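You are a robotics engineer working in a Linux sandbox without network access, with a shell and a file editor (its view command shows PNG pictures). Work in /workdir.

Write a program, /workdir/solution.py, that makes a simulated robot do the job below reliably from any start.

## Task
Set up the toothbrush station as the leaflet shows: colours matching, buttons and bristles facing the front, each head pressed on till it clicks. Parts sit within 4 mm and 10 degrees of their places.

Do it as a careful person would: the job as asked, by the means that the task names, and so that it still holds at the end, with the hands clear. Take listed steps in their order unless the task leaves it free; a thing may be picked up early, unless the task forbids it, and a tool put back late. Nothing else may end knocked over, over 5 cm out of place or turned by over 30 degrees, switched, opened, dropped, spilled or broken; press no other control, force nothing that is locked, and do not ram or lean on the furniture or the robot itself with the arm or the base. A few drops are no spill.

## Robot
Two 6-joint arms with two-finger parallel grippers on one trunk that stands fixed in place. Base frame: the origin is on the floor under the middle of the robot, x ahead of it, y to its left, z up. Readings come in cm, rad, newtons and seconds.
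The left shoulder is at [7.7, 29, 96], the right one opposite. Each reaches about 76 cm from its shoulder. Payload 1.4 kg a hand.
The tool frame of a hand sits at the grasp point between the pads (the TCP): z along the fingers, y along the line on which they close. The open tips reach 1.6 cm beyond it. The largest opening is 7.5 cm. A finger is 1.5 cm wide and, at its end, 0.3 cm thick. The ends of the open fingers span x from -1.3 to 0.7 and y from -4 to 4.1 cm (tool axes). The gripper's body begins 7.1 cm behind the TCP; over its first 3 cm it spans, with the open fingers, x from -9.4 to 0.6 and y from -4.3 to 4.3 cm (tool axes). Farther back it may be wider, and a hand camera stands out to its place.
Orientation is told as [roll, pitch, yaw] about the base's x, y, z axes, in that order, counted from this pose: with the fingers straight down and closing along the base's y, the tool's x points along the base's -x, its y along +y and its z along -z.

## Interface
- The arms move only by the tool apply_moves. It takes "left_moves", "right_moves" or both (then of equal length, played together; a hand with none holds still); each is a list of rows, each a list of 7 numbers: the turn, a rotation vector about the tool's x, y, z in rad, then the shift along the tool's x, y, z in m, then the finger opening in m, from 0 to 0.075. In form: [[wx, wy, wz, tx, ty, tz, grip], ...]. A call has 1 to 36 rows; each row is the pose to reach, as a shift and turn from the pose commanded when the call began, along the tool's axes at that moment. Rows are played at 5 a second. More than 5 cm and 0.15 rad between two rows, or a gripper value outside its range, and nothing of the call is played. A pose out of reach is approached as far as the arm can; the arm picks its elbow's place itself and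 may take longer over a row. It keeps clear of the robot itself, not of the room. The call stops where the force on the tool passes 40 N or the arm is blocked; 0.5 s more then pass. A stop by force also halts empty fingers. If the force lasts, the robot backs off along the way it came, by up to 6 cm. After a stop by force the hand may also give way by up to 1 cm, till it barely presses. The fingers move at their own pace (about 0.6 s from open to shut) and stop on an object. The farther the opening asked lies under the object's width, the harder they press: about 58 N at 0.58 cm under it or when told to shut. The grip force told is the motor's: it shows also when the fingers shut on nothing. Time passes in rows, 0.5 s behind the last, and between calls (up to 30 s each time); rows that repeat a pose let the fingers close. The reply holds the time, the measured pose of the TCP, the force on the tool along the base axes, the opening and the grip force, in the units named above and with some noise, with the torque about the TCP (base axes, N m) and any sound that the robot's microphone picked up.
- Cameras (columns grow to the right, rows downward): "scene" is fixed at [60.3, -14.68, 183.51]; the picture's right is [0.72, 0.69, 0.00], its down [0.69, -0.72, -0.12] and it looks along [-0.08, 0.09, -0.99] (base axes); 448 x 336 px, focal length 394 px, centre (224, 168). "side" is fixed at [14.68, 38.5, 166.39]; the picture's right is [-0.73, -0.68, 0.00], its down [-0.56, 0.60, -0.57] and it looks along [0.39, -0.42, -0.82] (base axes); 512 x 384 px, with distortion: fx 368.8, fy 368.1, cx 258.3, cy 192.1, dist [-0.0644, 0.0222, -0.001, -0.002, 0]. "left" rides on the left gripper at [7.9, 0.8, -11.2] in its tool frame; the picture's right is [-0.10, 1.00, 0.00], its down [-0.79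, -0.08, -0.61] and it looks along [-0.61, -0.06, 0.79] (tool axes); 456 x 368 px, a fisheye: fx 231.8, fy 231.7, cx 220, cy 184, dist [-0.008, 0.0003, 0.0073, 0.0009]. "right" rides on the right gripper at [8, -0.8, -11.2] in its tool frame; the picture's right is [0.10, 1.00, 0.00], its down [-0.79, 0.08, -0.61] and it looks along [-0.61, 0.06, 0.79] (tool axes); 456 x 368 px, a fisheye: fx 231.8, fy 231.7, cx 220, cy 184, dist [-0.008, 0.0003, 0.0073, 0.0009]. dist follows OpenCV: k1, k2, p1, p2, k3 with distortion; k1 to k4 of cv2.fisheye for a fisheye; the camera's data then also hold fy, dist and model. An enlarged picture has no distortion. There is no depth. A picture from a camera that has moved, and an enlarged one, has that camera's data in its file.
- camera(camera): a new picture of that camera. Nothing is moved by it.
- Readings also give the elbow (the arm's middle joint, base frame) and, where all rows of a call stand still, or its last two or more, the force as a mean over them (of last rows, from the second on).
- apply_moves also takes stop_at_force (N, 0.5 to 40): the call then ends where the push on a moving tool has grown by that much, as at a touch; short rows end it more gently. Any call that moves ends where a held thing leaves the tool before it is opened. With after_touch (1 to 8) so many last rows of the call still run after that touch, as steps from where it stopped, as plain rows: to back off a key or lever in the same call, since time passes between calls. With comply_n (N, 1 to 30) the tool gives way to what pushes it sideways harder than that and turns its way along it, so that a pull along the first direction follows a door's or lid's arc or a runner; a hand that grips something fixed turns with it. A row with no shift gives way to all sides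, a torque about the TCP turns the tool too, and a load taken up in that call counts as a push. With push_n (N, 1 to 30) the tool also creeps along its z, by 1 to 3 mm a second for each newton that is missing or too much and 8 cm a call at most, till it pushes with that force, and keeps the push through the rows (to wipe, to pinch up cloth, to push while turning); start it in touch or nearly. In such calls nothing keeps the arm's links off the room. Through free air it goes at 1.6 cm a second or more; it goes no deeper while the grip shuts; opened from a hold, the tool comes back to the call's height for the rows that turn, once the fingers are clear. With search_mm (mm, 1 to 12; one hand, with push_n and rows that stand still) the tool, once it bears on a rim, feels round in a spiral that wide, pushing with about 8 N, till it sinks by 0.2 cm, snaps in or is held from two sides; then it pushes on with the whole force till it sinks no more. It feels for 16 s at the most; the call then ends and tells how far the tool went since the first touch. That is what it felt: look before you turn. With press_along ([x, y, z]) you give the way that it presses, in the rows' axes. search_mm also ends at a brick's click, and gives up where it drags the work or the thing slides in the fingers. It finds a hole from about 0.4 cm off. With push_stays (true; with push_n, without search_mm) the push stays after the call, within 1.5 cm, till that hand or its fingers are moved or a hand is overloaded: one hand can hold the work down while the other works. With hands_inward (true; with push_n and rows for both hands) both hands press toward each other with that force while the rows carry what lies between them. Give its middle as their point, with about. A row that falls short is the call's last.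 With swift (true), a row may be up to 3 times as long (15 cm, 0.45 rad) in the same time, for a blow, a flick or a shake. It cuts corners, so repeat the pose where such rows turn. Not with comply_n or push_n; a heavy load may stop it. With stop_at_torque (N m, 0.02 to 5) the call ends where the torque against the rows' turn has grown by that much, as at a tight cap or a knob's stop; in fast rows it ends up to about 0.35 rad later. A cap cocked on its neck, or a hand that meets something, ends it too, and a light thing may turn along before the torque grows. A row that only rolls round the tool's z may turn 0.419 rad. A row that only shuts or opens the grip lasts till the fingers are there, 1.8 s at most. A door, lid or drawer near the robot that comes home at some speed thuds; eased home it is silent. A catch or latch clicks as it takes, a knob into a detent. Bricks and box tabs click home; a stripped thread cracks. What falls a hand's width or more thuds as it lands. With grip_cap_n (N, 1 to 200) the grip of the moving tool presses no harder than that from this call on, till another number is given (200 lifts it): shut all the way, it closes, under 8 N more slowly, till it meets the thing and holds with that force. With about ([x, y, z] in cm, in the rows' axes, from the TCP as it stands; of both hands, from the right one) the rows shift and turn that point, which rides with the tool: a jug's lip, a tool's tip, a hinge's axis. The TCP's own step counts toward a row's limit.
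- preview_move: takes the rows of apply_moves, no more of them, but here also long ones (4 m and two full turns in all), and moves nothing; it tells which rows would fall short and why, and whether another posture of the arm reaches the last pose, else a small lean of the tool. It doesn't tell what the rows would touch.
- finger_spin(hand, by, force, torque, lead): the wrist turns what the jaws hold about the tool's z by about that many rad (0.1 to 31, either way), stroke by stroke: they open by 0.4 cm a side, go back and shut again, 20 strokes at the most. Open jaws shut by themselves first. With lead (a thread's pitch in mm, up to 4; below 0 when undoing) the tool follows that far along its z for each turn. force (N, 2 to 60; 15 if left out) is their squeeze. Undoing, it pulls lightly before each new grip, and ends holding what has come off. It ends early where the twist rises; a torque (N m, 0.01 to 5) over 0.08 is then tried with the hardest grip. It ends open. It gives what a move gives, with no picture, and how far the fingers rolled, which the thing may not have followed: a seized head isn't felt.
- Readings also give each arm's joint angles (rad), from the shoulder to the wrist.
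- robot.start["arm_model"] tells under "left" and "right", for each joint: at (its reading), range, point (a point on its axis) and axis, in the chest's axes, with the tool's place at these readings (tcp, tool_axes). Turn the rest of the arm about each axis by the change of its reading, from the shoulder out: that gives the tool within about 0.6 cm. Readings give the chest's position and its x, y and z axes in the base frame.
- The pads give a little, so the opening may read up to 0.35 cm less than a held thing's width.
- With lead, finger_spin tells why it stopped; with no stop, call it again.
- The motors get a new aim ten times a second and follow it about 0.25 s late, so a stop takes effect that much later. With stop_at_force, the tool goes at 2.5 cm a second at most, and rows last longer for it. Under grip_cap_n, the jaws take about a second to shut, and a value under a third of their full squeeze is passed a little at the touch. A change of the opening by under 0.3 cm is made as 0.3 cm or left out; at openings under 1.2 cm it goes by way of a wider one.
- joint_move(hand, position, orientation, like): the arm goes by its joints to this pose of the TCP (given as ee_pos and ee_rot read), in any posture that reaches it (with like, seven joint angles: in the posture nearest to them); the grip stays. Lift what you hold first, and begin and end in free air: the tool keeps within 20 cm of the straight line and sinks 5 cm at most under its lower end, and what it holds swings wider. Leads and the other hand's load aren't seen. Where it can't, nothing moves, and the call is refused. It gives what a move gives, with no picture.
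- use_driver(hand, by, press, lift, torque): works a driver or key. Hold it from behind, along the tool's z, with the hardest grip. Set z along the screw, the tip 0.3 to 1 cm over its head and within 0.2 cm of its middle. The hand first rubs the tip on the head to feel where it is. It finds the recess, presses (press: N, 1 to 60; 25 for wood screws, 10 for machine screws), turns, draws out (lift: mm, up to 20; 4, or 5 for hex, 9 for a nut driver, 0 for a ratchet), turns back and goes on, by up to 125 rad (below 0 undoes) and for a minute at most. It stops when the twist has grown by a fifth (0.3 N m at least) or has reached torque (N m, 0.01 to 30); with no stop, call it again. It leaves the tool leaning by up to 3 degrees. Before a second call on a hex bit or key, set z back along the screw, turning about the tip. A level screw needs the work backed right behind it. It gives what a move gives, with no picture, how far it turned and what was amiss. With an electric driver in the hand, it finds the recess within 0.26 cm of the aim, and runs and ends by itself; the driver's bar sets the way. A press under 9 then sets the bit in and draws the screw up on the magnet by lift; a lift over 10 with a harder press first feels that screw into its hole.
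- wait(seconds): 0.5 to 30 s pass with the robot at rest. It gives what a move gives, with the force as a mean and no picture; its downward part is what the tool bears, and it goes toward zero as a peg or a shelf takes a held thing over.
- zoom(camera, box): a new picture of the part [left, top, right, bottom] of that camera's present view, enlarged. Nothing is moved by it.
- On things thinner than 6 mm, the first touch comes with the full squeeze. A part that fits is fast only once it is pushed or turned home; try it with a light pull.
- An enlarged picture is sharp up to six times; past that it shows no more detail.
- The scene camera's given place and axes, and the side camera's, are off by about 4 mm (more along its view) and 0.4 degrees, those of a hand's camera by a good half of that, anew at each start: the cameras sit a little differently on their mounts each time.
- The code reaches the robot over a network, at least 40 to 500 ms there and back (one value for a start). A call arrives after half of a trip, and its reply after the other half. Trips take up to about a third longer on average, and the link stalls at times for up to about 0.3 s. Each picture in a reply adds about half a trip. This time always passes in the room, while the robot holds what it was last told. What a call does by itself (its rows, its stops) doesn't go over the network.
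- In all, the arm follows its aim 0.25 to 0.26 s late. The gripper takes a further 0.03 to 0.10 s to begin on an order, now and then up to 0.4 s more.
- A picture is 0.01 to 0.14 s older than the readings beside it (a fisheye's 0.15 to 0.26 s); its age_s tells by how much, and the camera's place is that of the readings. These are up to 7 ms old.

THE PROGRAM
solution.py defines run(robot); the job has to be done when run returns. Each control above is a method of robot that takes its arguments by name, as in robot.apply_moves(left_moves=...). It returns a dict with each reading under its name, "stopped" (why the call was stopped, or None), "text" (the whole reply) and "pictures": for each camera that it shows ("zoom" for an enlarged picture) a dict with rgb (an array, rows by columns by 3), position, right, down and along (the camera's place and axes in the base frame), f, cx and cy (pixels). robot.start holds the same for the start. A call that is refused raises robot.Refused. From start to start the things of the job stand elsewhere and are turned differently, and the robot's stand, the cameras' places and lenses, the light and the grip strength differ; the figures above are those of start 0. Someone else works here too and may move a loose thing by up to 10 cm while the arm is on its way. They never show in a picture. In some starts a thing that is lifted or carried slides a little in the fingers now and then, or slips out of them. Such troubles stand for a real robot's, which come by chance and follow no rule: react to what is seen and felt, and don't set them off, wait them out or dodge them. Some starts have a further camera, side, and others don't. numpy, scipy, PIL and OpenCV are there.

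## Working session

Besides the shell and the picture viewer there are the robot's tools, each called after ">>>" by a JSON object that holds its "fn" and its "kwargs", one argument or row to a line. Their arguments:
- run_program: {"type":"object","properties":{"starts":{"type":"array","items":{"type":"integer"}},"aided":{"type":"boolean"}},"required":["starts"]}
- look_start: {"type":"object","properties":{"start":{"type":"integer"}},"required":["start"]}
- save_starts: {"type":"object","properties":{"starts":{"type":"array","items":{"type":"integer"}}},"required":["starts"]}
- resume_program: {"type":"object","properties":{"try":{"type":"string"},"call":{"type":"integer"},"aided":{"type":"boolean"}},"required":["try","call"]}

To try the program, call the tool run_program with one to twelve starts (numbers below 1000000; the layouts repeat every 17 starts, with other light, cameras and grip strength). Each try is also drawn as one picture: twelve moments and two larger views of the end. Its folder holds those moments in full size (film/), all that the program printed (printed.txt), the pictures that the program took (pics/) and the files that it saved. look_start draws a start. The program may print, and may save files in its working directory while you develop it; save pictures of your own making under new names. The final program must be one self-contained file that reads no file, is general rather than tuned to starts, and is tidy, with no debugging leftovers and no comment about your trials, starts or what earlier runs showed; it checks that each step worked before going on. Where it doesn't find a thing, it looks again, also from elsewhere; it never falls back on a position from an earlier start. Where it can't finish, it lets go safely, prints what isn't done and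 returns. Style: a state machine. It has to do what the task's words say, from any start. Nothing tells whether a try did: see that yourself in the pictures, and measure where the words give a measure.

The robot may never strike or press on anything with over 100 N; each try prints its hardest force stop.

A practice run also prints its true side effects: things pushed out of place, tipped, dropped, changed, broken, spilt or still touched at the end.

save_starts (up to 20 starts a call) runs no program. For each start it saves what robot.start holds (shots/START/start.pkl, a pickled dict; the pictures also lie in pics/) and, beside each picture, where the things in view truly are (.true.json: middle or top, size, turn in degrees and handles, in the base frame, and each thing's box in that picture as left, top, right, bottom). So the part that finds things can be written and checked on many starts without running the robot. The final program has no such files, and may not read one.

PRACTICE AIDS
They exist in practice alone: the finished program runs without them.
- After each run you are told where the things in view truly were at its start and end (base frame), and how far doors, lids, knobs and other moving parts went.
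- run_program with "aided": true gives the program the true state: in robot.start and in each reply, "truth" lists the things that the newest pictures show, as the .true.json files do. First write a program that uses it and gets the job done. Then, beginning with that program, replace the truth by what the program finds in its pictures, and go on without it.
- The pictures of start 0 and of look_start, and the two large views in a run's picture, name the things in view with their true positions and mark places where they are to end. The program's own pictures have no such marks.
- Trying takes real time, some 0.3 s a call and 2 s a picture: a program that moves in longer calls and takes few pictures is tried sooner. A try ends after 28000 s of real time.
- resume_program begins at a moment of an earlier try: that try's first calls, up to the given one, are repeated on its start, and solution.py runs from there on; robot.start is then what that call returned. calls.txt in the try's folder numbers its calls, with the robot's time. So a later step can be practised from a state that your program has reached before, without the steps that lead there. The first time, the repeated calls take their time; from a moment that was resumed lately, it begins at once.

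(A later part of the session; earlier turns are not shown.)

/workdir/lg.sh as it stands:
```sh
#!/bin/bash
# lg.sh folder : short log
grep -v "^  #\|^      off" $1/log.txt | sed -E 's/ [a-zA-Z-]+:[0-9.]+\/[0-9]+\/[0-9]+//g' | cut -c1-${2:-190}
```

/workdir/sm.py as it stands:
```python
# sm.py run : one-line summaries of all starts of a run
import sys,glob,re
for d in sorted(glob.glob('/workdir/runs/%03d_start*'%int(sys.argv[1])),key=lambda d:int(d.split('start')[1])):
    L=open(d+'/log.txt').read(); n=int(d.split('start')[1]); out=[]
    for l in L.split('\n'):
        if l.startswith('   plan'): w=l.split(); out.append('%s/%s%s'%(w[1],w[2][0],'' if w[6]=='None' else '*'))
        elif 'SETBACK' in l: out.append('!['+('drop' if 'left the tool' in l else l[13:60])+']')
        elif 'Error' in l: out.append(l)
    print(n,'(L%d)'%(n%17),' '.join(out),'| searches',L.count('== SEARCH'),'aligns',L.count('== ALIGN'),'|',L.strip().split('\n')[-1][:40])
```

```bash
cd /workdir; python3 sm.py 23; ./lg.sh runs/023_start28 170 | awk '/plan yH/{f=1} f' | grep -v "^v... #... [lr] f... hand [0-9. ]* \*station:[0-9./]* *$" | head -120
```

```text
15 (L15) yH/l* yH/l pH/l* pH/l tH/l* tH/l ring-t/l ring-y/r ring-p/r head-t/l head-p/r head-p/r head-y/r timer/r beaker/r | searches 15 aligns 11 | real 1091.8941204547882 cpu 187.08012656
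16 (L16) tH/l pH/l yH/l ![there is no clear path for the left arm] yH/l ring-t/l ring-y/r ring-p/r head-t/l head-y/r head-p/r ![there is no clear path for the right arm] head-p/r timer/r beaker/r | searches 12 aligns 12 | real 1137.8213880062103 cpu 185.45829472
19 (L2) pH/l pH/l yH/l tH/l* tH/l ring-t/l ring-y/l ring-p/l head-t/l head-p/l head-y/r ![there is no clear path for the right arm] head-y/l timer/r* ![the timer is not where it was] timer/r* timer/r beaker/r | searches 18 aligns 11 | real 1128.6026480197906 cpu 203.83689547
21 (L4) yH/l* ![drop] yH/l pH/l* pH/l tH/l* ![drop] tH/l* tH/l ring-t/l ring-y/r ring-p/r head-t/r head-p/r head-y/r timer/r* timer/r beaker/r | searches 18 aligns 12 | real 1136.453174829483 cpu 206.283656546
22 (L5) tH/l ![drop] tH/l tH/l pH/l yH/l ring-t/l ring-y/l ring-p/l head-t/l head-p/l head-y/r ![there is no clear path for the right arm] head-y/r timer/l beaker/r | searches 14 aligns 11 | real 1137.0504455566406 cpu 189.39265304
25 (L8) yH/l* yH/l pH/l* pH/r tH/l* tH/l ring-t/r ring-y/r ring-p/r head-t/r head-p/r head-y/r timer/r beaker/r | searches 14 aligns 12 | real 1033.8992984294891 cpu 190.08349447
28 (L11) yH/l* ![drop] yH/l* yH/l ![the yellow handle is not where it was] pH/l* pH/l ![the right arm did not get where it was sent] tH/l* tH/l yH/l* ![there is no clear path for the left arm] yH/l* ![drop] yH/l* yH/l ![drop] ![a move was out of the right arm's reach] | searches 33 aligns 2 | real 958.7039928436279 cpu 250.576097222
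30 (L13) tH/l tH/r pH/l yH/l ring-t/l ring-y/l ring-p/l head-t/l ![drop] head-p/l head-y/l timer/r* beaker/r* ![there is no clear path for the right arm] | searches 22 aligns 8 | real 912.4421360492706 cpu 207.746048477
   plan yH left h5.3 p95 y0 (array([34.05, 13.93, 75.09]), array([0.38, 0.93, 0.  ]))
== FETCH #91 yH cpu73 real299
v038 #95 l f480 hand 0.22 0.11 *yH:0.97/2/229 yH d[ 0.2 -0.2  0.2] T[-1  0  1] yaw -88/0 tilt 90/90
v039 #99 l f415 hand 0.11 0.07 *yH:0.94/2/244 yH d[ 0.1 -0.  -0. ] T[-1  0  1] yaw -89/0 tilt 90/90
!!!! SETBACK stopped in row 7 (left hand): the held thing left the tool; the commanded pose is now the measured one
== RECOVER #104 yH cpu74 real312
== SEARCH #108 yH cpu74 real314
    yH False [48.58 47.86 76.53] [-1.    0.01  0.  ] [0.   0.28 0.96]
== SEARCH #126 yH cpu80 real339
v048 #129 l f390 hand 0.30 0.27 *yH:0.93/4/175 yH d[22.5 -1.1  3. ] T[0 0 0] yaw 89/0 tilt 90/90
    yH True [50.67 47.79 76.83] [1.   0.01 0.  ] [-0.    0.29 -0.96]
== PLAN #129  cpu83 real345
   plan yH left h6.3 p100 y-20 (array([28.39, 55.12, 75.09]), array([0.99, 0.11, 0.  ]))
== FETCH #129 yH cpu88 real355
v049 #132 l f459 hand 0.11 0.13 *yH:0.86/1/228 yH d[ 0.  -0.2  0.3] T[0 0 1] yaw 89/0 tilt 90/90
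v050 #136 l f403 hand 0.10 0.08 *yH:0.84/1/240 yH d[ 0.  -0.   0.1] T[0 0 1] yaw 90/0 tilt 90/90
v051 #142 l f433 hand 0.15 0.19 *yH:0.84/2/206 yH d[-0.   0.8  0.3] T[0 0 1] yaw 92/0 tilt 91/91
   held [-0.67  0.24  6.29] planned [-0.84  0.31  6.34] [-0.11 -0.36  0.07]
== STAGE #142 yH cpu90 real369
v052 #145 l f290 hand 0.11 0.15 *yH:0.76/1/139 yH d[-0.7 -0.9 -0.4] T[-1  1  2] yaw 96/6 tilt 90/90
== SEARCH #157 yH cpu91 real379
v053 #160 l f574 hand 0.02 0.01 *yH:0.98/1/202 yH d[ 0.3  1.2 -0. ] T[-1 -1  0] yaw 96/6 tilt 90/90
    yH True [36.54 56.11 75.09] [ 0.99  0.11 -0.  ] [-0.02  0.19 -0.98]
== PLAN #160  cpu94 real389
   plan yH left h5.8 p70 y-10 None
== FETCH #160 yH cpu95 real392
v054 #163 l f429 hand 0.00 0.00 *yH:0.05/1/195 yH d[0. 0. 0.] T[-93 -36   0] yaw 96/27 tilt 90/90
!!!! SETBACK the yellow handle is not where it was
== RECOVER #163 yH cpu96 real396
== SEARCH #165 yH cpu96 real397
v055 #168 l f630 hand 0.00 0.00 *yH:0.05/0/205 yH d[0. 0. 0.] T[-93 -36   0] yaw 96/27 tilt 90/90
    yH False [43.74 58.82 75.31] [-0.89 -0.46  0.  ] [ 0.38 -0.74  0.56]
== SEARCH #186 yH cpu105 real425
v064 #189 l f519 hand 0.28 0.21 *yH:0.98/4/191 yH d[19.9  8.2 -1.7] T[ 0 -2  0] yaw -63/27 tilt 90/90
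    yH True [45.64 59.64 75.14] [0.89 0.46 0.  ] [ 0.15 -0.28 -0.95]
== PLAN #189  cpu107 real433
   plan pH left h5.4 p90 y0 (array([34.01, 47.23, 75.08]), array([ 0.31, -0.95,  0.  ]))
== FETCH #189 pH cpu111 real438
v065 #192 l f465 hand 0.16 0.13 *pH:0.97/1/230 pH d[ 0.   0.1 -0.1] T[ 0 -1  0] yaw -90/0 tilt 90/90
v066 #196 l f416 hand 0.10 0.14 *pH:0.98/2/235 pH d[-0.   0.1 -0. ] T[ 0 -1  0] yaw -90/0 tilt 90/90
v067 #200 l f443 hand 0.09 0.04 *pH:0.93/2/192 pH d[ 0.8  0.3 -0.1] T[0 0 0] yaw -97/0 tilt 91/90
   held [-0.64  0.    5.33] planned [-0.8  0.   5.4] [-0.02  0.1   0.08]
== STAGE #200 pH cpu112 real451
v068 #203 l f288 hand 0.19 0.18 *pH:0.99/1/124 pH d[1.7 0.1 1.1] T[-1  1  2] yaw 12/-72 tilt 90/90
== SEARCH #213 pH cpu113 real462
v069 #216 l f474 hand 0.09 0.22 *pH:0.99/1/172 pH d[3.5 0.1 0.3] T[ 0  0 -1] yaw -164/-73 tilt 90/90
    pH True [36.79 39.5  75.12] [ 0.31 -0.95 -0.  ] [-0.17 -0.06 -0.98]
== PLAN #216  cpu115 real466
   plan pH left h7.1 p60 y10 None
== FETCH #216 pH cpu117 real468
v070 #219 l f403 hand 0.22 0.18 *pH:1.00/3/224 pH d[-0.  -0.1  0.4] T[0 0 0] yaw -164/-73 tilt 90/90
v071 #223 l f340 hand 0.16 0.13 *pH:0.95/3/192 pH d[-0.   0.1  0.2] T[0 0 0] yaw -164/-73 tilt 90/90
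v072 #230 l f359 hand 0.02 0.03 *pH:0.99/2/140 pH d[-0.1  0.8  0.2] T[0 0 1] yaw -167/-73 tilt 91/90
   held [-1.1  -0.18  7.01] planned [-1.02 -0.18  7.1 ] [-0.02 -0.07 -1.39]
== CARRY #230 pH cpu118 real478
!!!! SETBACK the right arm did not get where it was sent
== RECOVER #234 pH cpu119 real488
== CARRY #238 pH cpu119 real492
== ALIGN #240 pH cpu119 real495
v073 #242 l f296 hand 0.23 0.16 *station:1.00/3/155 *pH:0.95/1/80 pH d[ 1.4 -1.5 -1.7] T[ 1 -1  0] yaw -1/-2 tilt 0/1
v074 #243 r f535 hand 0.12 0.12 *station:1.00/1/184 *pH:0.97/1/106 pH d[-0.4  0.   0.1] T[ 1 -1  0] yaw -1/-2 tilt 0/1
v075 #246 l f305 hand 0.20 0.19 *station:1.00/4/152 *pH:0.96/0/80 pH d[-0.3 -2.  -0.3] T[ 1 -1  0] yaw -0/-2 tilt 0/0
v076 #247 r f558 hand 0.01 0.02 *station:1.00/1/188 *pH:0.95/1/104 pH d[-0.2 -0.   0.1] T[ 1 -1  0] yaw -0/-2 tilt 0/0
   misfit [0.11 3.2  0.17] [ 0.81 -0.76 31.97] doubt 0.31  True
== INSERT #247 pH cpu121 real502
   misfit [ 0.11 -0.04  0.25] [ 0.5  -0.96 -0.36] doubt 0.72  True
== RELEASE #260 pH cpu121 real512
v077 #265 l f428 hand 0.09 0.13 *station:1.00/2/201 *pH:0.96/1/204 pH d[0.7 0.4 0.2] T[ 0 -2  1] yaw -0/-1 tilt 0/0
v078 #266 r f646 hand 0.03 0.03 *station:1.00/1/211 *pH:0.91/1/104 pH d[0.2 0.  0.1] T[ 0 -2  1] yaw -0/-1 tilt 0/0
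   misfit [0.09 0.04 0.04] [0.79 0.47 0.36] doubt 0.43  True
== PLAN #266  cpu122 real517
   plan tH left h5.3 p95 y0 (array([35.34, 26.49, 75.22]), array([ 0.19, -0.98,  0.  ]))
== FETCH #266 tH cpu125 real522
v079 #270 l f486 hand 0.14 0.12 *tH:0.98/2/235 tH d[ 0. -0. -0.] T[0 0 0] yaw -89/0 tilt 90/90
v080 #274 l f427 hand 0.03 0.05 *tH:0.90/1/242 tH d[-0. -0. -0.] T[0 0 0] yaw -89/0 tilt 90/90
v081 #281 l f461 hand 0.02 0.01 *tH:0.90/1/210 tH d[ 0.3 -0.   0.6] T[0 0 2] yaw -100/0 tilt 91/91
   held [-0.86 -0.    5.46] planned [-0.85  0.    5.33] [-0.01 -0.22  0.29]
== STAGE #281 tH cpu126 real535
v082 #284 l f294 hand 0.06 0.09 *tH:0.99/1/135 tH d[-0.3 -0.5  0.1] T[0 0 0] yaw 8/-80 tilt 90/90
== SEARCH #295 tH cpu127 real547
v083 #298 l f466 hand 0.16 0.16 *tH:1.00/2/165 tH d[-2.1  0.1  0.3] T[0 0 0] yaw 10/-80 tilt 90/90
    tH True [36.69 18.49 75.27] [ 0.19 -0.98  0.  ] [ 0.19  0.04 -0.98]
== PLAN #298  cpu129 real551
   plan tH left h7.1 p60 y-10 None
== FETCH #298 tH cpu130 real552
v084 #301 l f400 hand 0.05 0.02 *tH:0.98/1/222 tH d[ 0.  -0.1  0.1] T[0 0 0] yaw 11/-80 tilt 90/90
v085 #305 l f338 hand 0.04 0.04 *tH:0.96/1/179 tH d[-0. -0. -0.] T[0 0 0] yaw 11/-80 tilt 90/90
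v086 #311 l f352 hand 0.02 0.01 *tH:0.99/3/137 tH d[ 0.2 -1.3  0.1] T[-1 -1  1] yaw 11/-80 tilt 90/90
   held [-1.03  0.17  7.03] planned [-1.02  0.18  7.1 ] [0.01 0.13 0.6 ]
== CARRY #311 tH cpu131 real562
== ALIGN #313 tH cpu133 real571
v087 #315 l f317 hand 0.13 0.18 *station:0.98/2/106 *tH:0.84/0/85 tH d[ 0.1 -1.2 -0.4] T[ 1 -1  1] yaw 0/1 tilt 2/1
v088 #316 r f564 hand 0.04 0.07 *station:0.89/1/125 *tH:0.98/1/66 tH d[ 0.2 -0.1 -0.1] T[ 0 -1  0] yaw -0/1 tilt 1/1
   misfit [0.5  2.99 1.32] [-4.95  0.43 29.94] doubt 0.42  True
== INSERT #316 tH cpu134 real574
   misfit [ 0.17 -0.05  0.46] [ 1.44  0.89 -0.54] doubt 0.81  True
== RELEASE #339 tH cpu134 real589
v089 #344 l f424 hand 0.05 0.10 *station:0.94/1/119 *tH:0.97/2/208 tH d[0.9 0.6 0.3] T[0 0 1] yaw -0/1 tilt 0/0
v090 #345 r f654 hand 0.02 0.02 *station:0.90/1/146 *tH:0.93/1/56 tH d[ 0.2 -0.   0. ] T[0 0 1] yaw -0/1 tilt 0/0
   misfit [0.12 0.03 0.08] [1.14 0.46 0.33] doubt 0.43  True
== PLAN #345  cpu135 real594
   plan yH left h4.7 p130 y20 (array([ 31.01, -21.8 ,  75.32]), array([ 0.82, -0.58,  0.  ]))
== FETCH #345 yH cpu137 real597
v091 #349 l f747 hand 0.03 0.05 *yH:0.98/1/223 yH d[-0.   0.1  0. ] T[0 0 1] yaw -63/27 tilt 90/90
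v092 #353 l f694 hand 0.05 0.05 *yH:0.91/1/229 yH d[ 0.  -0.2  0.1] T[ 0 -1  1] yaw -63/27 tilt 90/90
v093 #360 l f800 hand 0.01 0.01 *yH:0.90/1/184 yH d[ 0.1 -0.1  0.4] T[0 0 2] yaw -65/27 tilt 91/91
   held [-0.74 -0.27  4.54] planned [-0.82 -0.3   4.67] [-0.07  0.13  0.1 ]
== STAGE #360 yH cpu138 real610
!!!! SETBACK there is no clear path for the left arm
== RECOVER #360 yH cpu138 real610
== CARRY #363 yH cpu138 real612
== STAGE #363 yH cpu138 real612
v094 #366 l f412 hand 0.19 0.18 *yH:0.93/0/96 yH d[-1.1 -0.2 -1.4] T[0 0 1] yaw -7/86 tilt 91/91
== SEARCH #379 yH cpu139 real627
v095 #382 l f372 hand 0.12 0.08 *yH:0.98/1/177 yH d[-3.1 -0.7  0.1] T[1 0 0] yaw -4/86 tilt 90/90
    yH True [57.29 41.43 76.48] [ 0.06  1.   -0.  ] [ 0.54 -0.03 -0.84]
== PLAN #382  cpu143 real636
   plan yH left h5.2 p100 y30 (array([58.12, 30.44, 76.43]), array([-0.25,  0.97,  0.  ]))
== FETCH #382 yH cpu145 real640
v096 #385 l f518 hand 0.14 0.12 *yH:0.87/1/255 yH d[-0.2  0.   0.2] T[0 0 0] yaw -4/86 tilt 90/90
```

```bash
cd /workdir && wc -l src/*.py && cat src/p1*.py src/p2*.py
```

```text
   174 src/p1_math.py
   306 src/p2_shapes.py
   176 src/p3_picture.py
   215 src/p4_arm.py
   352 src/p5_world.py
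   308 src/p6_plan.py
   181 src/p7_rig.py
   289 src/p8_scout.py
   159 src/p9_skills.py
   366 src/pa_task.py
  2526 total
import enum
import functools
import itertools

import cv2
import numpy as np
from scipy import ndimage
from scipy.spatial.transform import Rotation

EX, EY, EZ = np.eye(3)
FINGERS_DOWN = np.diag([-1.0, 1.0, -1.0])
SKEWS = np.cross(np.eye(3), np.eye(3)[:, None]).reshape(3, 9)


# ------------------------------------------------------------------ geometry
# Lengths are in cm. Vectors, rotations and poses may come singly or in arrays.

def dot(a, b):
    return (a * b).sum(-1)


def norm(v):
    return np.sqrt(dot(v, v))


def unit(v):
    v = np.asarray(v, float)
    return v / np.maximum(norm(v), 1e-12)[..., None]


def cross(a, b):
    return a[..., [1, 2, 0]] * b[..., [2, 0, 1]] - a[..., [2, 0, 1]] * b[..., [1, 2, 0]]


def along(amount, direction):
    return np.asarray(amount, float)[..., None] * direction


def square_to(v, axis):
    return v - along(dot(v, axis), axis)


def ramp(x, low, high):
    return np.clip((x - low) / (high - low), 0, 1)


def wrapped(degrees):
    return (degrees + 180) % 360 - 180


def heading(v):
    return np.degrees(np.arctan2(v[..., 1], v[..., 0]))


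def angle_between(a, b):
    return np.degrees(np.arccos(np.clip(dot(unit(a), unit(b)), -1, 1)))


def angle_about(axis, a, b):
    """The angle (rad) of the turn about an axis that lines a up with b."""
    return np.arctan2(dot(cross(a, b), axis), dot(square_to(a, axis), b))


def skew(v):
    return (v @ SKEWS).reshape(v.shape[:-1] + (3, 3))


def turn(w):
    """The rotation matrix of a rotation vector."""
    angle, k = np.maximum(norm(w), 1e-9)[..., None, None], skew(w)
    return np.eye(3) + np.sin(angle) / angle * k + 2 * (np.sin(angle / 2) / angle) ** 2 * k @ k


def turn_of(R):
    """The rotation vector of a rotation matrix."""
    return Rotation.from_matrix(R).as_rotvec()


def turned(R, v):
    return (R @ v[..., None])[..., 0]


def yawed(degrees):
    return turn(along(np.radians(degrees), EZ))


def swing(a, b):
    """The least rotation that takes direction a to direction b."""
    axis = cross(a, b + 1e-9 * np.array([0.8, 0.5, 0.3]))
    return turn(along(np.radians(angle_between(a, b)), unit(axis)))


def aim(pitch, yaw=0.0):
    """A tool orientation: fingers down, tipped forward by pitch, then turned by yaw."""
    return yawed(yaw) @ turn(along(np.radians(pitch), -EY)) @ FINGERS_DOWN


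def combinations(*lists):
    return [a.ravel() for a in np.meshgrid(*lists, indexing="ij")]


def batches(items, size):
    return [items[k:k + size] for k in range(0, len(items), size)]


def star(centre, radius):
    return centre + radius * np.vstack([np.eye(3), -np.eye(3)])


class Pose:
    """A rigid placement: position p and axes R."""

    def __init__(self, p=(0, 0, 0), R=np.eye(3)):
        self.p, self.R = np.array(p, float), R
        if self.p.shape[:-1] != R.shape[:-2]:
            self.p, self.R = self.p + 0 * R[..., 0], R + 0 * self.p[..., None]

    def __matmul__(self, other):
        return Pose(self.p + turned(self.R, other.p), self.R @ other.R)

    def __getitem__(self, index):
        return Pose(self.p[index], self.R[index])

    @property
    def axis(self):
        return self.R[..., 2]

    def inverse(self):
        back = np.swapaxes(self.R, -1, -2)
        return Pose(-turned(back, self.p), back)

    def out(self, points):
        """Points given in this pose's axes, in outer axes (for an array of poses: for each)."""
        moved = np.asarray(points, float) @ np.swapaxes(self.R, -1, -2)
        return moved + (self.p[..., None, :] if moved.ndim > self.p.ndim > 1 else self.p)

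    def into(self, points):
        return (np.asarray(points, float) - self.p) @ self.R

    def shifted(self, d):
        return Pose(self.p + d, self.R)

    def nudged(self, twist):
        return Pose(self.p + twist[..., :3], turn(twist[..., 3:]) @ self.R)

    def to(self, other):
        """The shift and the turn, in outer axes, that lead to another pose."""
        return np.concatenate([other.p - self.p, turn_of(other.R @ self.inverse().R)], -1)

    @staticmethod
    def join(poses):
        return Pose(np.concatenate([x.p.reshape(-1, 3) for x in poses]),
                    np.concatenate([x.R.reshape(-1, 3, 3) for x in poses]))


def lever(origin, point, axes=np.eye(3)):
    """Maps a twist about origin, given along axes, to the twist about point."""
    found = np.zeros((6, 6))
    found[:3, :3] = found[3:, 3:] = axes
    found[:3, 3:] = -skew(point - origin) @ axes
    return found


def between(corners, step):
    """Postures on the straight lines through corners, at most step (rad) apart."""
    legs = [np.linspace(a, b, int(abs(b - a).max() / step) + 2)[1:] for a, b in zip(corners, corners[1:])]
    return np.vstack([corners[0]] + legs)


def line(a, b, step):
    """Poses from just after a up to b, at most step (cm) apart."""
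    twist = a.to(b)
    count = int(max(norm(twist[:3]), 20 * norm(twist[3:])) / step) + 1
    return a.nudged(along(np.arange(1, count + 1) / count, twist))

# -------------------------------------------------------------------- shapes

class Edges:
    """Points on edges: place, tangent, outward direction and the colour inside."""

    def __init__(self, place, tangent, outward, colour):
        self.place = np.reshape(place, (-1, 3))
        self.tangent = np.broadcast_to(tangent, self.place.shape)
        self.outward = np.broadcast_to(outward, self.place.shape)
        self.colour = np.broadcast_to(np.asarray(colour, "U8"), len(self.place))

    def __getitem__(self, keep):
        return Edges(self.place[keep], self.tangent[keep], self.outward[keep], self.colour[keep])

    def __len__(self):
        return len(self.place)

    def placed(self, pose):
        return Edges(pose.out(self.place), self.tangent @ pose.R.T, self.outward @ pose.R.T,
                     self.colour)

    @staticmethod
    def join(parts):
        parts = list(parts) or [Edges(np.zeros((0, 3)), EX, EY, "")]
        return Edges(*(np.concatenate([getattr(e, key) for e in parts])
                       for key in ("place", "tangent", "outward", "colour")))


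def spaced(length, step, least=1):
    n = max(least, int(round(length / step)))
    return (np.arange(n) + 0.5) / n


def straight_edge(a, b, outward, colour, step):
    a, b = np.array(a, float), np.array(b, float)
    return Edges(a + spaced(norm(b - a), step)[:, None] * (b - a), unit(b - a), outward, colour)


def round_about(radius, step):
    a = 2 * np.pi * spaced(2 * np.pi * radius, step, 10)
    return np.c_[np.cos(a), np.sin(a), 0 * a], np.c_[-np.sin(a), np.cos(a), 0 * a]


def from_above(points, eye):
    return unit(eye - points)[:, 2] > 0.13


class Lathe:
    """A body of revolution about its z axis. Rows are (z, radius, colour up to the next row).
    plain(points, eye) tells where its outline can be relied on."""

    def __init__(self, rows, pose=None, solid=True, plain=None):
        self.z, self.r = np.array([row[:2] for row in rows], float).T
        self.colours = [row[2] for row in rows[:-1]]
        self.pose, self.solid, self.plain = pose or Pose(), solid, plain
        self.normals = unit(np.c_[np.diff(self.z), -np.diff(self.r)])
        self.centre = self.pose.out((self.z[0] + self.z[-1]) / 2 * EZ)
        self.size = np.hypot(np.ptp(self.z) / 2, self.r.max())
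        self.corners = self.pose.out(np.transpose(combinations(
            *[(-self.r.max(), self.r.max())] * 2, self.z[[0, -1]])))

    def radius_at(self, z):
        return np.interp(z, self.z + 1e-6 * np.arange(len(self.z)), self.r, left=0, right=0)

    def edges(self, eye, step):
        eye = self.pose.into(eye)
        found = Edges.join(self.flanks(eye, step) + self.rims(eye, step))
        return (found[self.plain(found.place, eye)] if self.plain else found).placed(self.pose)

    def flanks(self, eye, step):
        found = []
        for i, colour in enumerate(self.colours):
            across, up = self.normals[i]
            if colour is None or self.z[i + 1] - self.z[i] < 0.25:
                continue
            cos = (self.r[i] - up / across * (eye[2] - self.z[i])) / max(norm(eye[:2]), 1e-6)
            for side in (-1, 1) if abs(cos) < 0.98 else ():
                a = np.arctan2(eye[1], eye[0]) + side * np.arccos(cos)
                e = np.array([np.cos(a), np.sin(a), 0])
                ends = [self.r[k] * e + self.z[k] * EZ for k in (i, i + 1)]
                found.append(straight_edge(*ends, across * e + up * EZ, colour, step))
        return found

    def rims(self, eye, step):
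        found = []
        for i in range(1, len(self.z) - 1):
            e, tangent = round_about(self.r[i], step)
            place = self.r[i] * e + self.z[i] * EZ
            (a0, u0), (a1, u1) = self.normals[i - 1], self.normals[i]
            below, above = a0 * e + u0 * EZ, a1 * e + u1 * EZ
            sees = [((eye - place) * n).sum(1) > 0 for n in (below, above)]
            if a0 * u1 - u0 * a1 > 0:
                for k, colour in enumerate(self.colours[i - 1:i + 1]):
                    if colour:
                        found.append(Edges(place, tangent, below + above, colour)
                                     [sees[k] & ~sees[1 - k]])
        return found

    def hides(self, points, eye, margin):
        """Which points have this body between them and the eye."""
        start = self.pose.into(points)
        way = unit(self.pose.into(eye) - start)
        flat = np.maximum((way[:, :2] ** 2).sum(1), 1e-9)
        nearest = -(start[:, :2] * way[:, :2]).sum(1) / flat
        miss = norm(start[:, :2] + nearest[:, None] * way[:, :2])
        half = np.sqrt(np.maximum((self.r.max() + margin) ** 2 - miss ** 2, 0) / flat)
        rise = np.where(abs(way[:, 2]) < 1e-6, 1e-6, way[:, 2])
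        ends = np.sort((self.z[[0, -1]] - start[:, 2:]) / rise[:, None], axis=1)
        first = np.maximum(np.maximum(nearest - half, ends[:, 0]), 0.05)
        last = np.minimum(np.minimum(nearest + half, ends[:, 1]), norm(eye - points))
        t = first[:, None] + (last - first)[:, None] * np.linspace(0.02, 0.98, 9)
        at = start[:, None] + t[..., None] * way[:, None]
        return (last > first) & (norm(at[..., :2]) < self.radius_at(at[..., 2]) + margin).any(1)

    def skin(self):
        z = np.linspace(self.z[0] + 0.01, self.z[-1] - 0.01, int(np.ptp(self.z) / 1.5) + 2)
        around = round_about(0, 1)[0]
        return self.pose.out(along(self.radius_at(z)[:, None], around) + along(z[:, None], EZ)).reshape(-1, 3)

    def probes(self, colour):
        """Points within its stretches of this colour, and points just outside it."""
        around = round_about(0, 1)[0][::2]
        inner, outer = [], [(self.z[0] - 0.7) * EZ, (self.z[-1] + 0.7) * EZ] * 2
        for low, high, own in zip(self.z, self.z[1:], self.colours):
            for z in low + spaced(high - low, 1.2) * (high - low) if own == colour and high - low > 0.4 else ():
                around = around @ yawed(36)
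                inner += list(0.7 * self.radius_at(z) * around + z * EZ)
                outer += list((self.radius_at(z) + 0.8) * around + z * EZ)
        return self.pose.out(inner), self.pose.out(outer)

    def distance(self, points):
        at = self.pose.into(points)
        z = np.clip(at[..., 2], self.z[0], self.z[-1])
        inner = np.clip(z, self.z[0] + 0.15, self.z[-1] - 0.15)
        radial = norm(at[..., :2]) - self.radius_at(inner)
        beyond = np.maximum(self.z[0] - at[..., 2], at[..., 2] - self.z[-1])
        return (np.hypot(np.maximum(radial, 0), np.maximum(beyond, 0))
                + np.minimum(np.maximum(radial, beyond), 0))


class Block:
    """A box between two corners. It shows its top's edges, or else its outline."""

    def __init__(self, low, high, colour=None, outline=False):
        self.low, self.high = np.array(low, float), np.array(high, float)
        self.colour, self.outline, self.solid = colour, outline, True
        self.centre, self.size = (self.low + self.high) / 2, norm(self.high - self.low) / 2
        self.corners = np.transpose(combinations(*zip(low, high)))

    def edges(self, eye, step):
        found = []
        for axis in (0, 1) if self.colour else ():
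            for side, corner in ((-1, self.low), (1, self.high)):
                a, b = self.low.copy(), self.high.copy()
                a[axis] = b[axis] = corner[axis]
                faces_eye = side * (eye[axis] - corner[axis]) > 0
                a[2] = b[2] = self.low[2] if self.outline and faces_eye else self.high[2]
                found.append(straight_edge(a, b, side * np.eye(3)[axis], self.colour,
                                           step * (3 if self.outline else 1.5)))
        found = Edges.join(found)
        return found[from_above(found.place, eye)]

    def skin(self):
        return self.corners

    def hides(self, points, eye, margin):
        way = eye - points
        way = np.where(abs(way) < 1e-9, 1e-9, way)
        margin = min(margin, -0.05)
        a, b = (self.low - margin - points) / way, (self.high + margin - points) / way
        first, last = np.minimum(a, b).max(1), np.maximum(a, b).min(1)
        return np.minimum(last, 1) > np.maximum(first, 0)

    def distance(self, points):
        d = np.maximum(self.low - points, points - self.high)
        return norm(np.maximum(d, 0)) + np.minimum(d.max(-1), 0)


class Print:
    """Edges on a surface, given by make(eye, step), which are seen from the side that it faces."""

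    solid = False

    def __init__(self, make, facing):
        self.make, self.facing = make, facing

    def edges(self, eye, step):
        found = self.make(eye, step)
        return found[unit(eye - found.place) @ self.facing > 0.35]


def disc_edge(pose, radius, colour, step, inward=False):
    e, tangent = round_about(radius, step)
    return Edges(radius * e, tangent, -e if inward else e, colour).placed(pose)


# The kit's dimensions. A part's origin is the middle of its foot, its z axis points up when
# it stands in its place, and its button or its bristles face its -x. The station's origin is
# the middle of its top, and its front faces its -x.
COLOURS = ("teal", "pink", "yellow")
SOCKETS = [np.array([0.6, y, 0.0]) for y in (10.4, 5.2, 0.0)]
WELLS = {"timer": np.array([0.6, -4.6, 0.0]), "beaker": np.array([0.6, -10.05, 0.0])}
WELL_DEPTH = 2.0
STATION_HEIGHT, BOARD_HEIGHT, BOARD_HALF = 3.0, 1.2, (10, 39)
SHOULDER, COLLAR_TOP, SHAFT_TIP = 13.5, 14.3, 16.3
LENGTH = {"handle": SHAFT_TIP, "ring": 0.8, "head": 7.34, "timer": 8.6, "beaker": 8.8}
WIDTH = {"handle": 2.6, "ring": 2.09, "head": 1.44, "timer": 2.2, "beaker": 5.6}
FACED = ("handle", "head")
FRONT = swing(EZ, -EX)


def handle_shape(c):
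    def panel(eye, step):
        ends = [straight_edge([-1.29, -0.65, z], [-1.29, 0.65, z], inward, c, step)
                for z, inward in ((4.22, EZ), (10.04, -EZ))]
        sides = [straight_edge([x, y, 4.22], [x, y, 10.04], -np.sign(y) * EY, c, step)
                 for y in (-0.65, 0.65) for x in [-1.13 if y * (eye[1] - y) > 0 else -1.32]
                 if np.sign(y) * eye[1] > 0.5 * eye[0]]
        button = disc_edge(Pose([-1.34, 0, 8.82], FRONT), 0.46, "white", step / 2, inward=True)
        return Edges.join(ends + sides + [button])

    def off_panel(points, _):
        return (points[:, 0] > -0.8) | (abs(points[:, 2] - 7.13) > 3.1)
    return [Lathe([(0, 0, c), (0, 1.17, c), (0.13, 1.3, c), (10.6, 1.3, c), (13.4, 1.06, c),
                   (SHOULDER, 0.96, c), (SHOULDER, 0.6, "pale"), (14.2, 0.6, "pale"),
                   (COLLAR_TOP, 0.5, "pale"), (COLLAR_TOP, 0.195, "any"), (SHAFT_TIP, 0.195, "any"),
                   (SHAFT_TIP, 0, None)], plain=off_panel),
            Print(panel, -EX), Block([-1.45, -0.3, 8.4], [-1.2, 0.3, 9.3])]


def ring_shape(c):
    return [Lathe([(0, 0, c), (0, 0.92, c), (0.12, 1.045, c), (0.68, 1.045, c), (0.8, 0.92, c), (0.8, 0, None)])]


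def head_shape(c):
    def tuft(_, step):
        return disc_edge(Pose([-1.1, 0, 6.68], FRONT), 0.4, "tuft", step / 2)
    return [Lathe([(0, 0, c), (0, 0.67, c), (0.05, 0.72, c), (2.2, 0.72, c), (5.0, 0.345, c),
                   (6.3, 0.345, None), (6.3, 0, None)]),
            Lathe([(-0.32, 0, c), (-0.32, 0.51, c), (-0.17, 0.66, c), (0.27, 0.66, None), (0.27, 0.6, c),
                   (1.13, 0.6, None), (1.13, 0, None)], Pose([0, 0, 6.68], FRONT)),
            Print(tuft, -EX)]


def marks_of(kind, colour):
    """Points on a part's surface, with its normals, whose look tells which way the part faces."""
    if kind == "handle":
        angle, z = combinations(np.r_[-15, 0, 15, 45:316:18], np.arange(4.7, 8.2, 0.8))
        outward = -yawed(angle)[..., 0]
        return Edges(1.31 * outward + along(z, EZ), EZ, outward, np.where(angle < 30, "pale", colour))
    if kind == "head":
        around = round_about(0.6, 0.25)[0]
        sides = [Edges(r * around + z * EZ, EZ, around, look) for z, r, look in (
            (0, 0.67, "smooth"), (0.5, 0.61, "rough"), (0.7, 0.61, "rough"), (0.9, 0.61, "rough"))]
        ends = [Edges(r * around[::k] + z * EZ, EX, np.sign(z) * EZ, look)
                for z, look in ((-0.33, "smooth"), (1.14, "rough")) for r, k in ((0.12, 5), (0.35, 2))]
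        return Edges.join(sides + ends).placed(Pose([0, 0, 6.68], FRONT))
    return Edges.join([])


def timer_shape(c):
    return [Lathe([(0, 0, "any"), (0, 0.98, c), (0.12, 1.1, c), (1.08, 1.1, c), (1.2, 1.0, None), (7.4, 1.0, c),
                   (7.52, 1.1, c), (8.48, 1.1, c), (8.6, 0.98, "any"), (8.6, 0, None)])]


def beaker_shape(c):
    def mouth(_, step):
        return disc_edge(Pose([0, 0, 8.76]), 2.56, "any", step, inward=True)
    return [Lathe([(0, 0, c), (0, 2.5, c), (0.1, 2.6, c), (8.72, 2.8, c), (8.8, 2.72, c), (8.8, 0, None)]),
            Print(mouth, EZ)]


def station_shape(colours):
    liners = [Lathe([(0, 0, c), (0, 1.8, c), (0.1, 1.8, c), (0.1, 0, None)], Pose(at), False, from_above)
              for at, c in zip(SOCKETS, colours)]
    return [Block([-4.4, -14, -STATION_HEIGHT], [4.4, 14, 0], "white")] + liners


def board_shape():
    cradles = [Block([x - 0.45, y - 2.2, 0], [x + 0.45, y + 2.2, 2.0])
               for x in (-6.05, 0.3) for y in (21.2, 27.4, 33.6)]
    pegs = [Lathe([(0, 0, None), (0, r, None), (height, r, None), (height, 0, None)], Pose([x, y, 0]))
            for x in (-6, 0, 6) for y, r, height in ((-18.5, 0.8, 0.9), (-25, 0.22, 1.8))]
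    return [Block([-10, -39, -BOARD_HEIGHT], [10, 39, 0], "board", outline=True)] + cradles + pegs


def leaflet_shape():
    """The leaflet leans back. Its origin is the middle of its lower edge, and it faces its z."""
    return [Block([0, -21.5, -8], [29.7, 21.5, 0.3])]


def fingers_shape(opening):
    """The outline of the fingers' ends as the hand's own camera sees them, in the tool's axes."""
    corners = np.array([(0.6, 0.68, -1), (0.52, 0.28, 1.6), (0.52, 0, 1.6), (-0.65, 0, 1.6), (-2.67, 0, -1)])
    corners, outward = corners + opening / 2 * EY, (EY, EZ, -EY, -EY)

    def outline(_, step):
        return Edges.join(straight_edge(a * mirror, b * mirror, out * mirror, "dark", step)
                          for a, b, out in zip(corners, corners[1:], outward) for mirror in ((1, 1, 1), (1, -1, 1)))
    return [Print(outline, -EZ)]


PART_SHAPES = {"handle": handle_shape, "ring": ring_shape, "head": head_shape,
               "timer": timer_shape, "beaker": beaker_shape}
LEAFLET_LEAN = turn(np.radians(-63) * EY)
```

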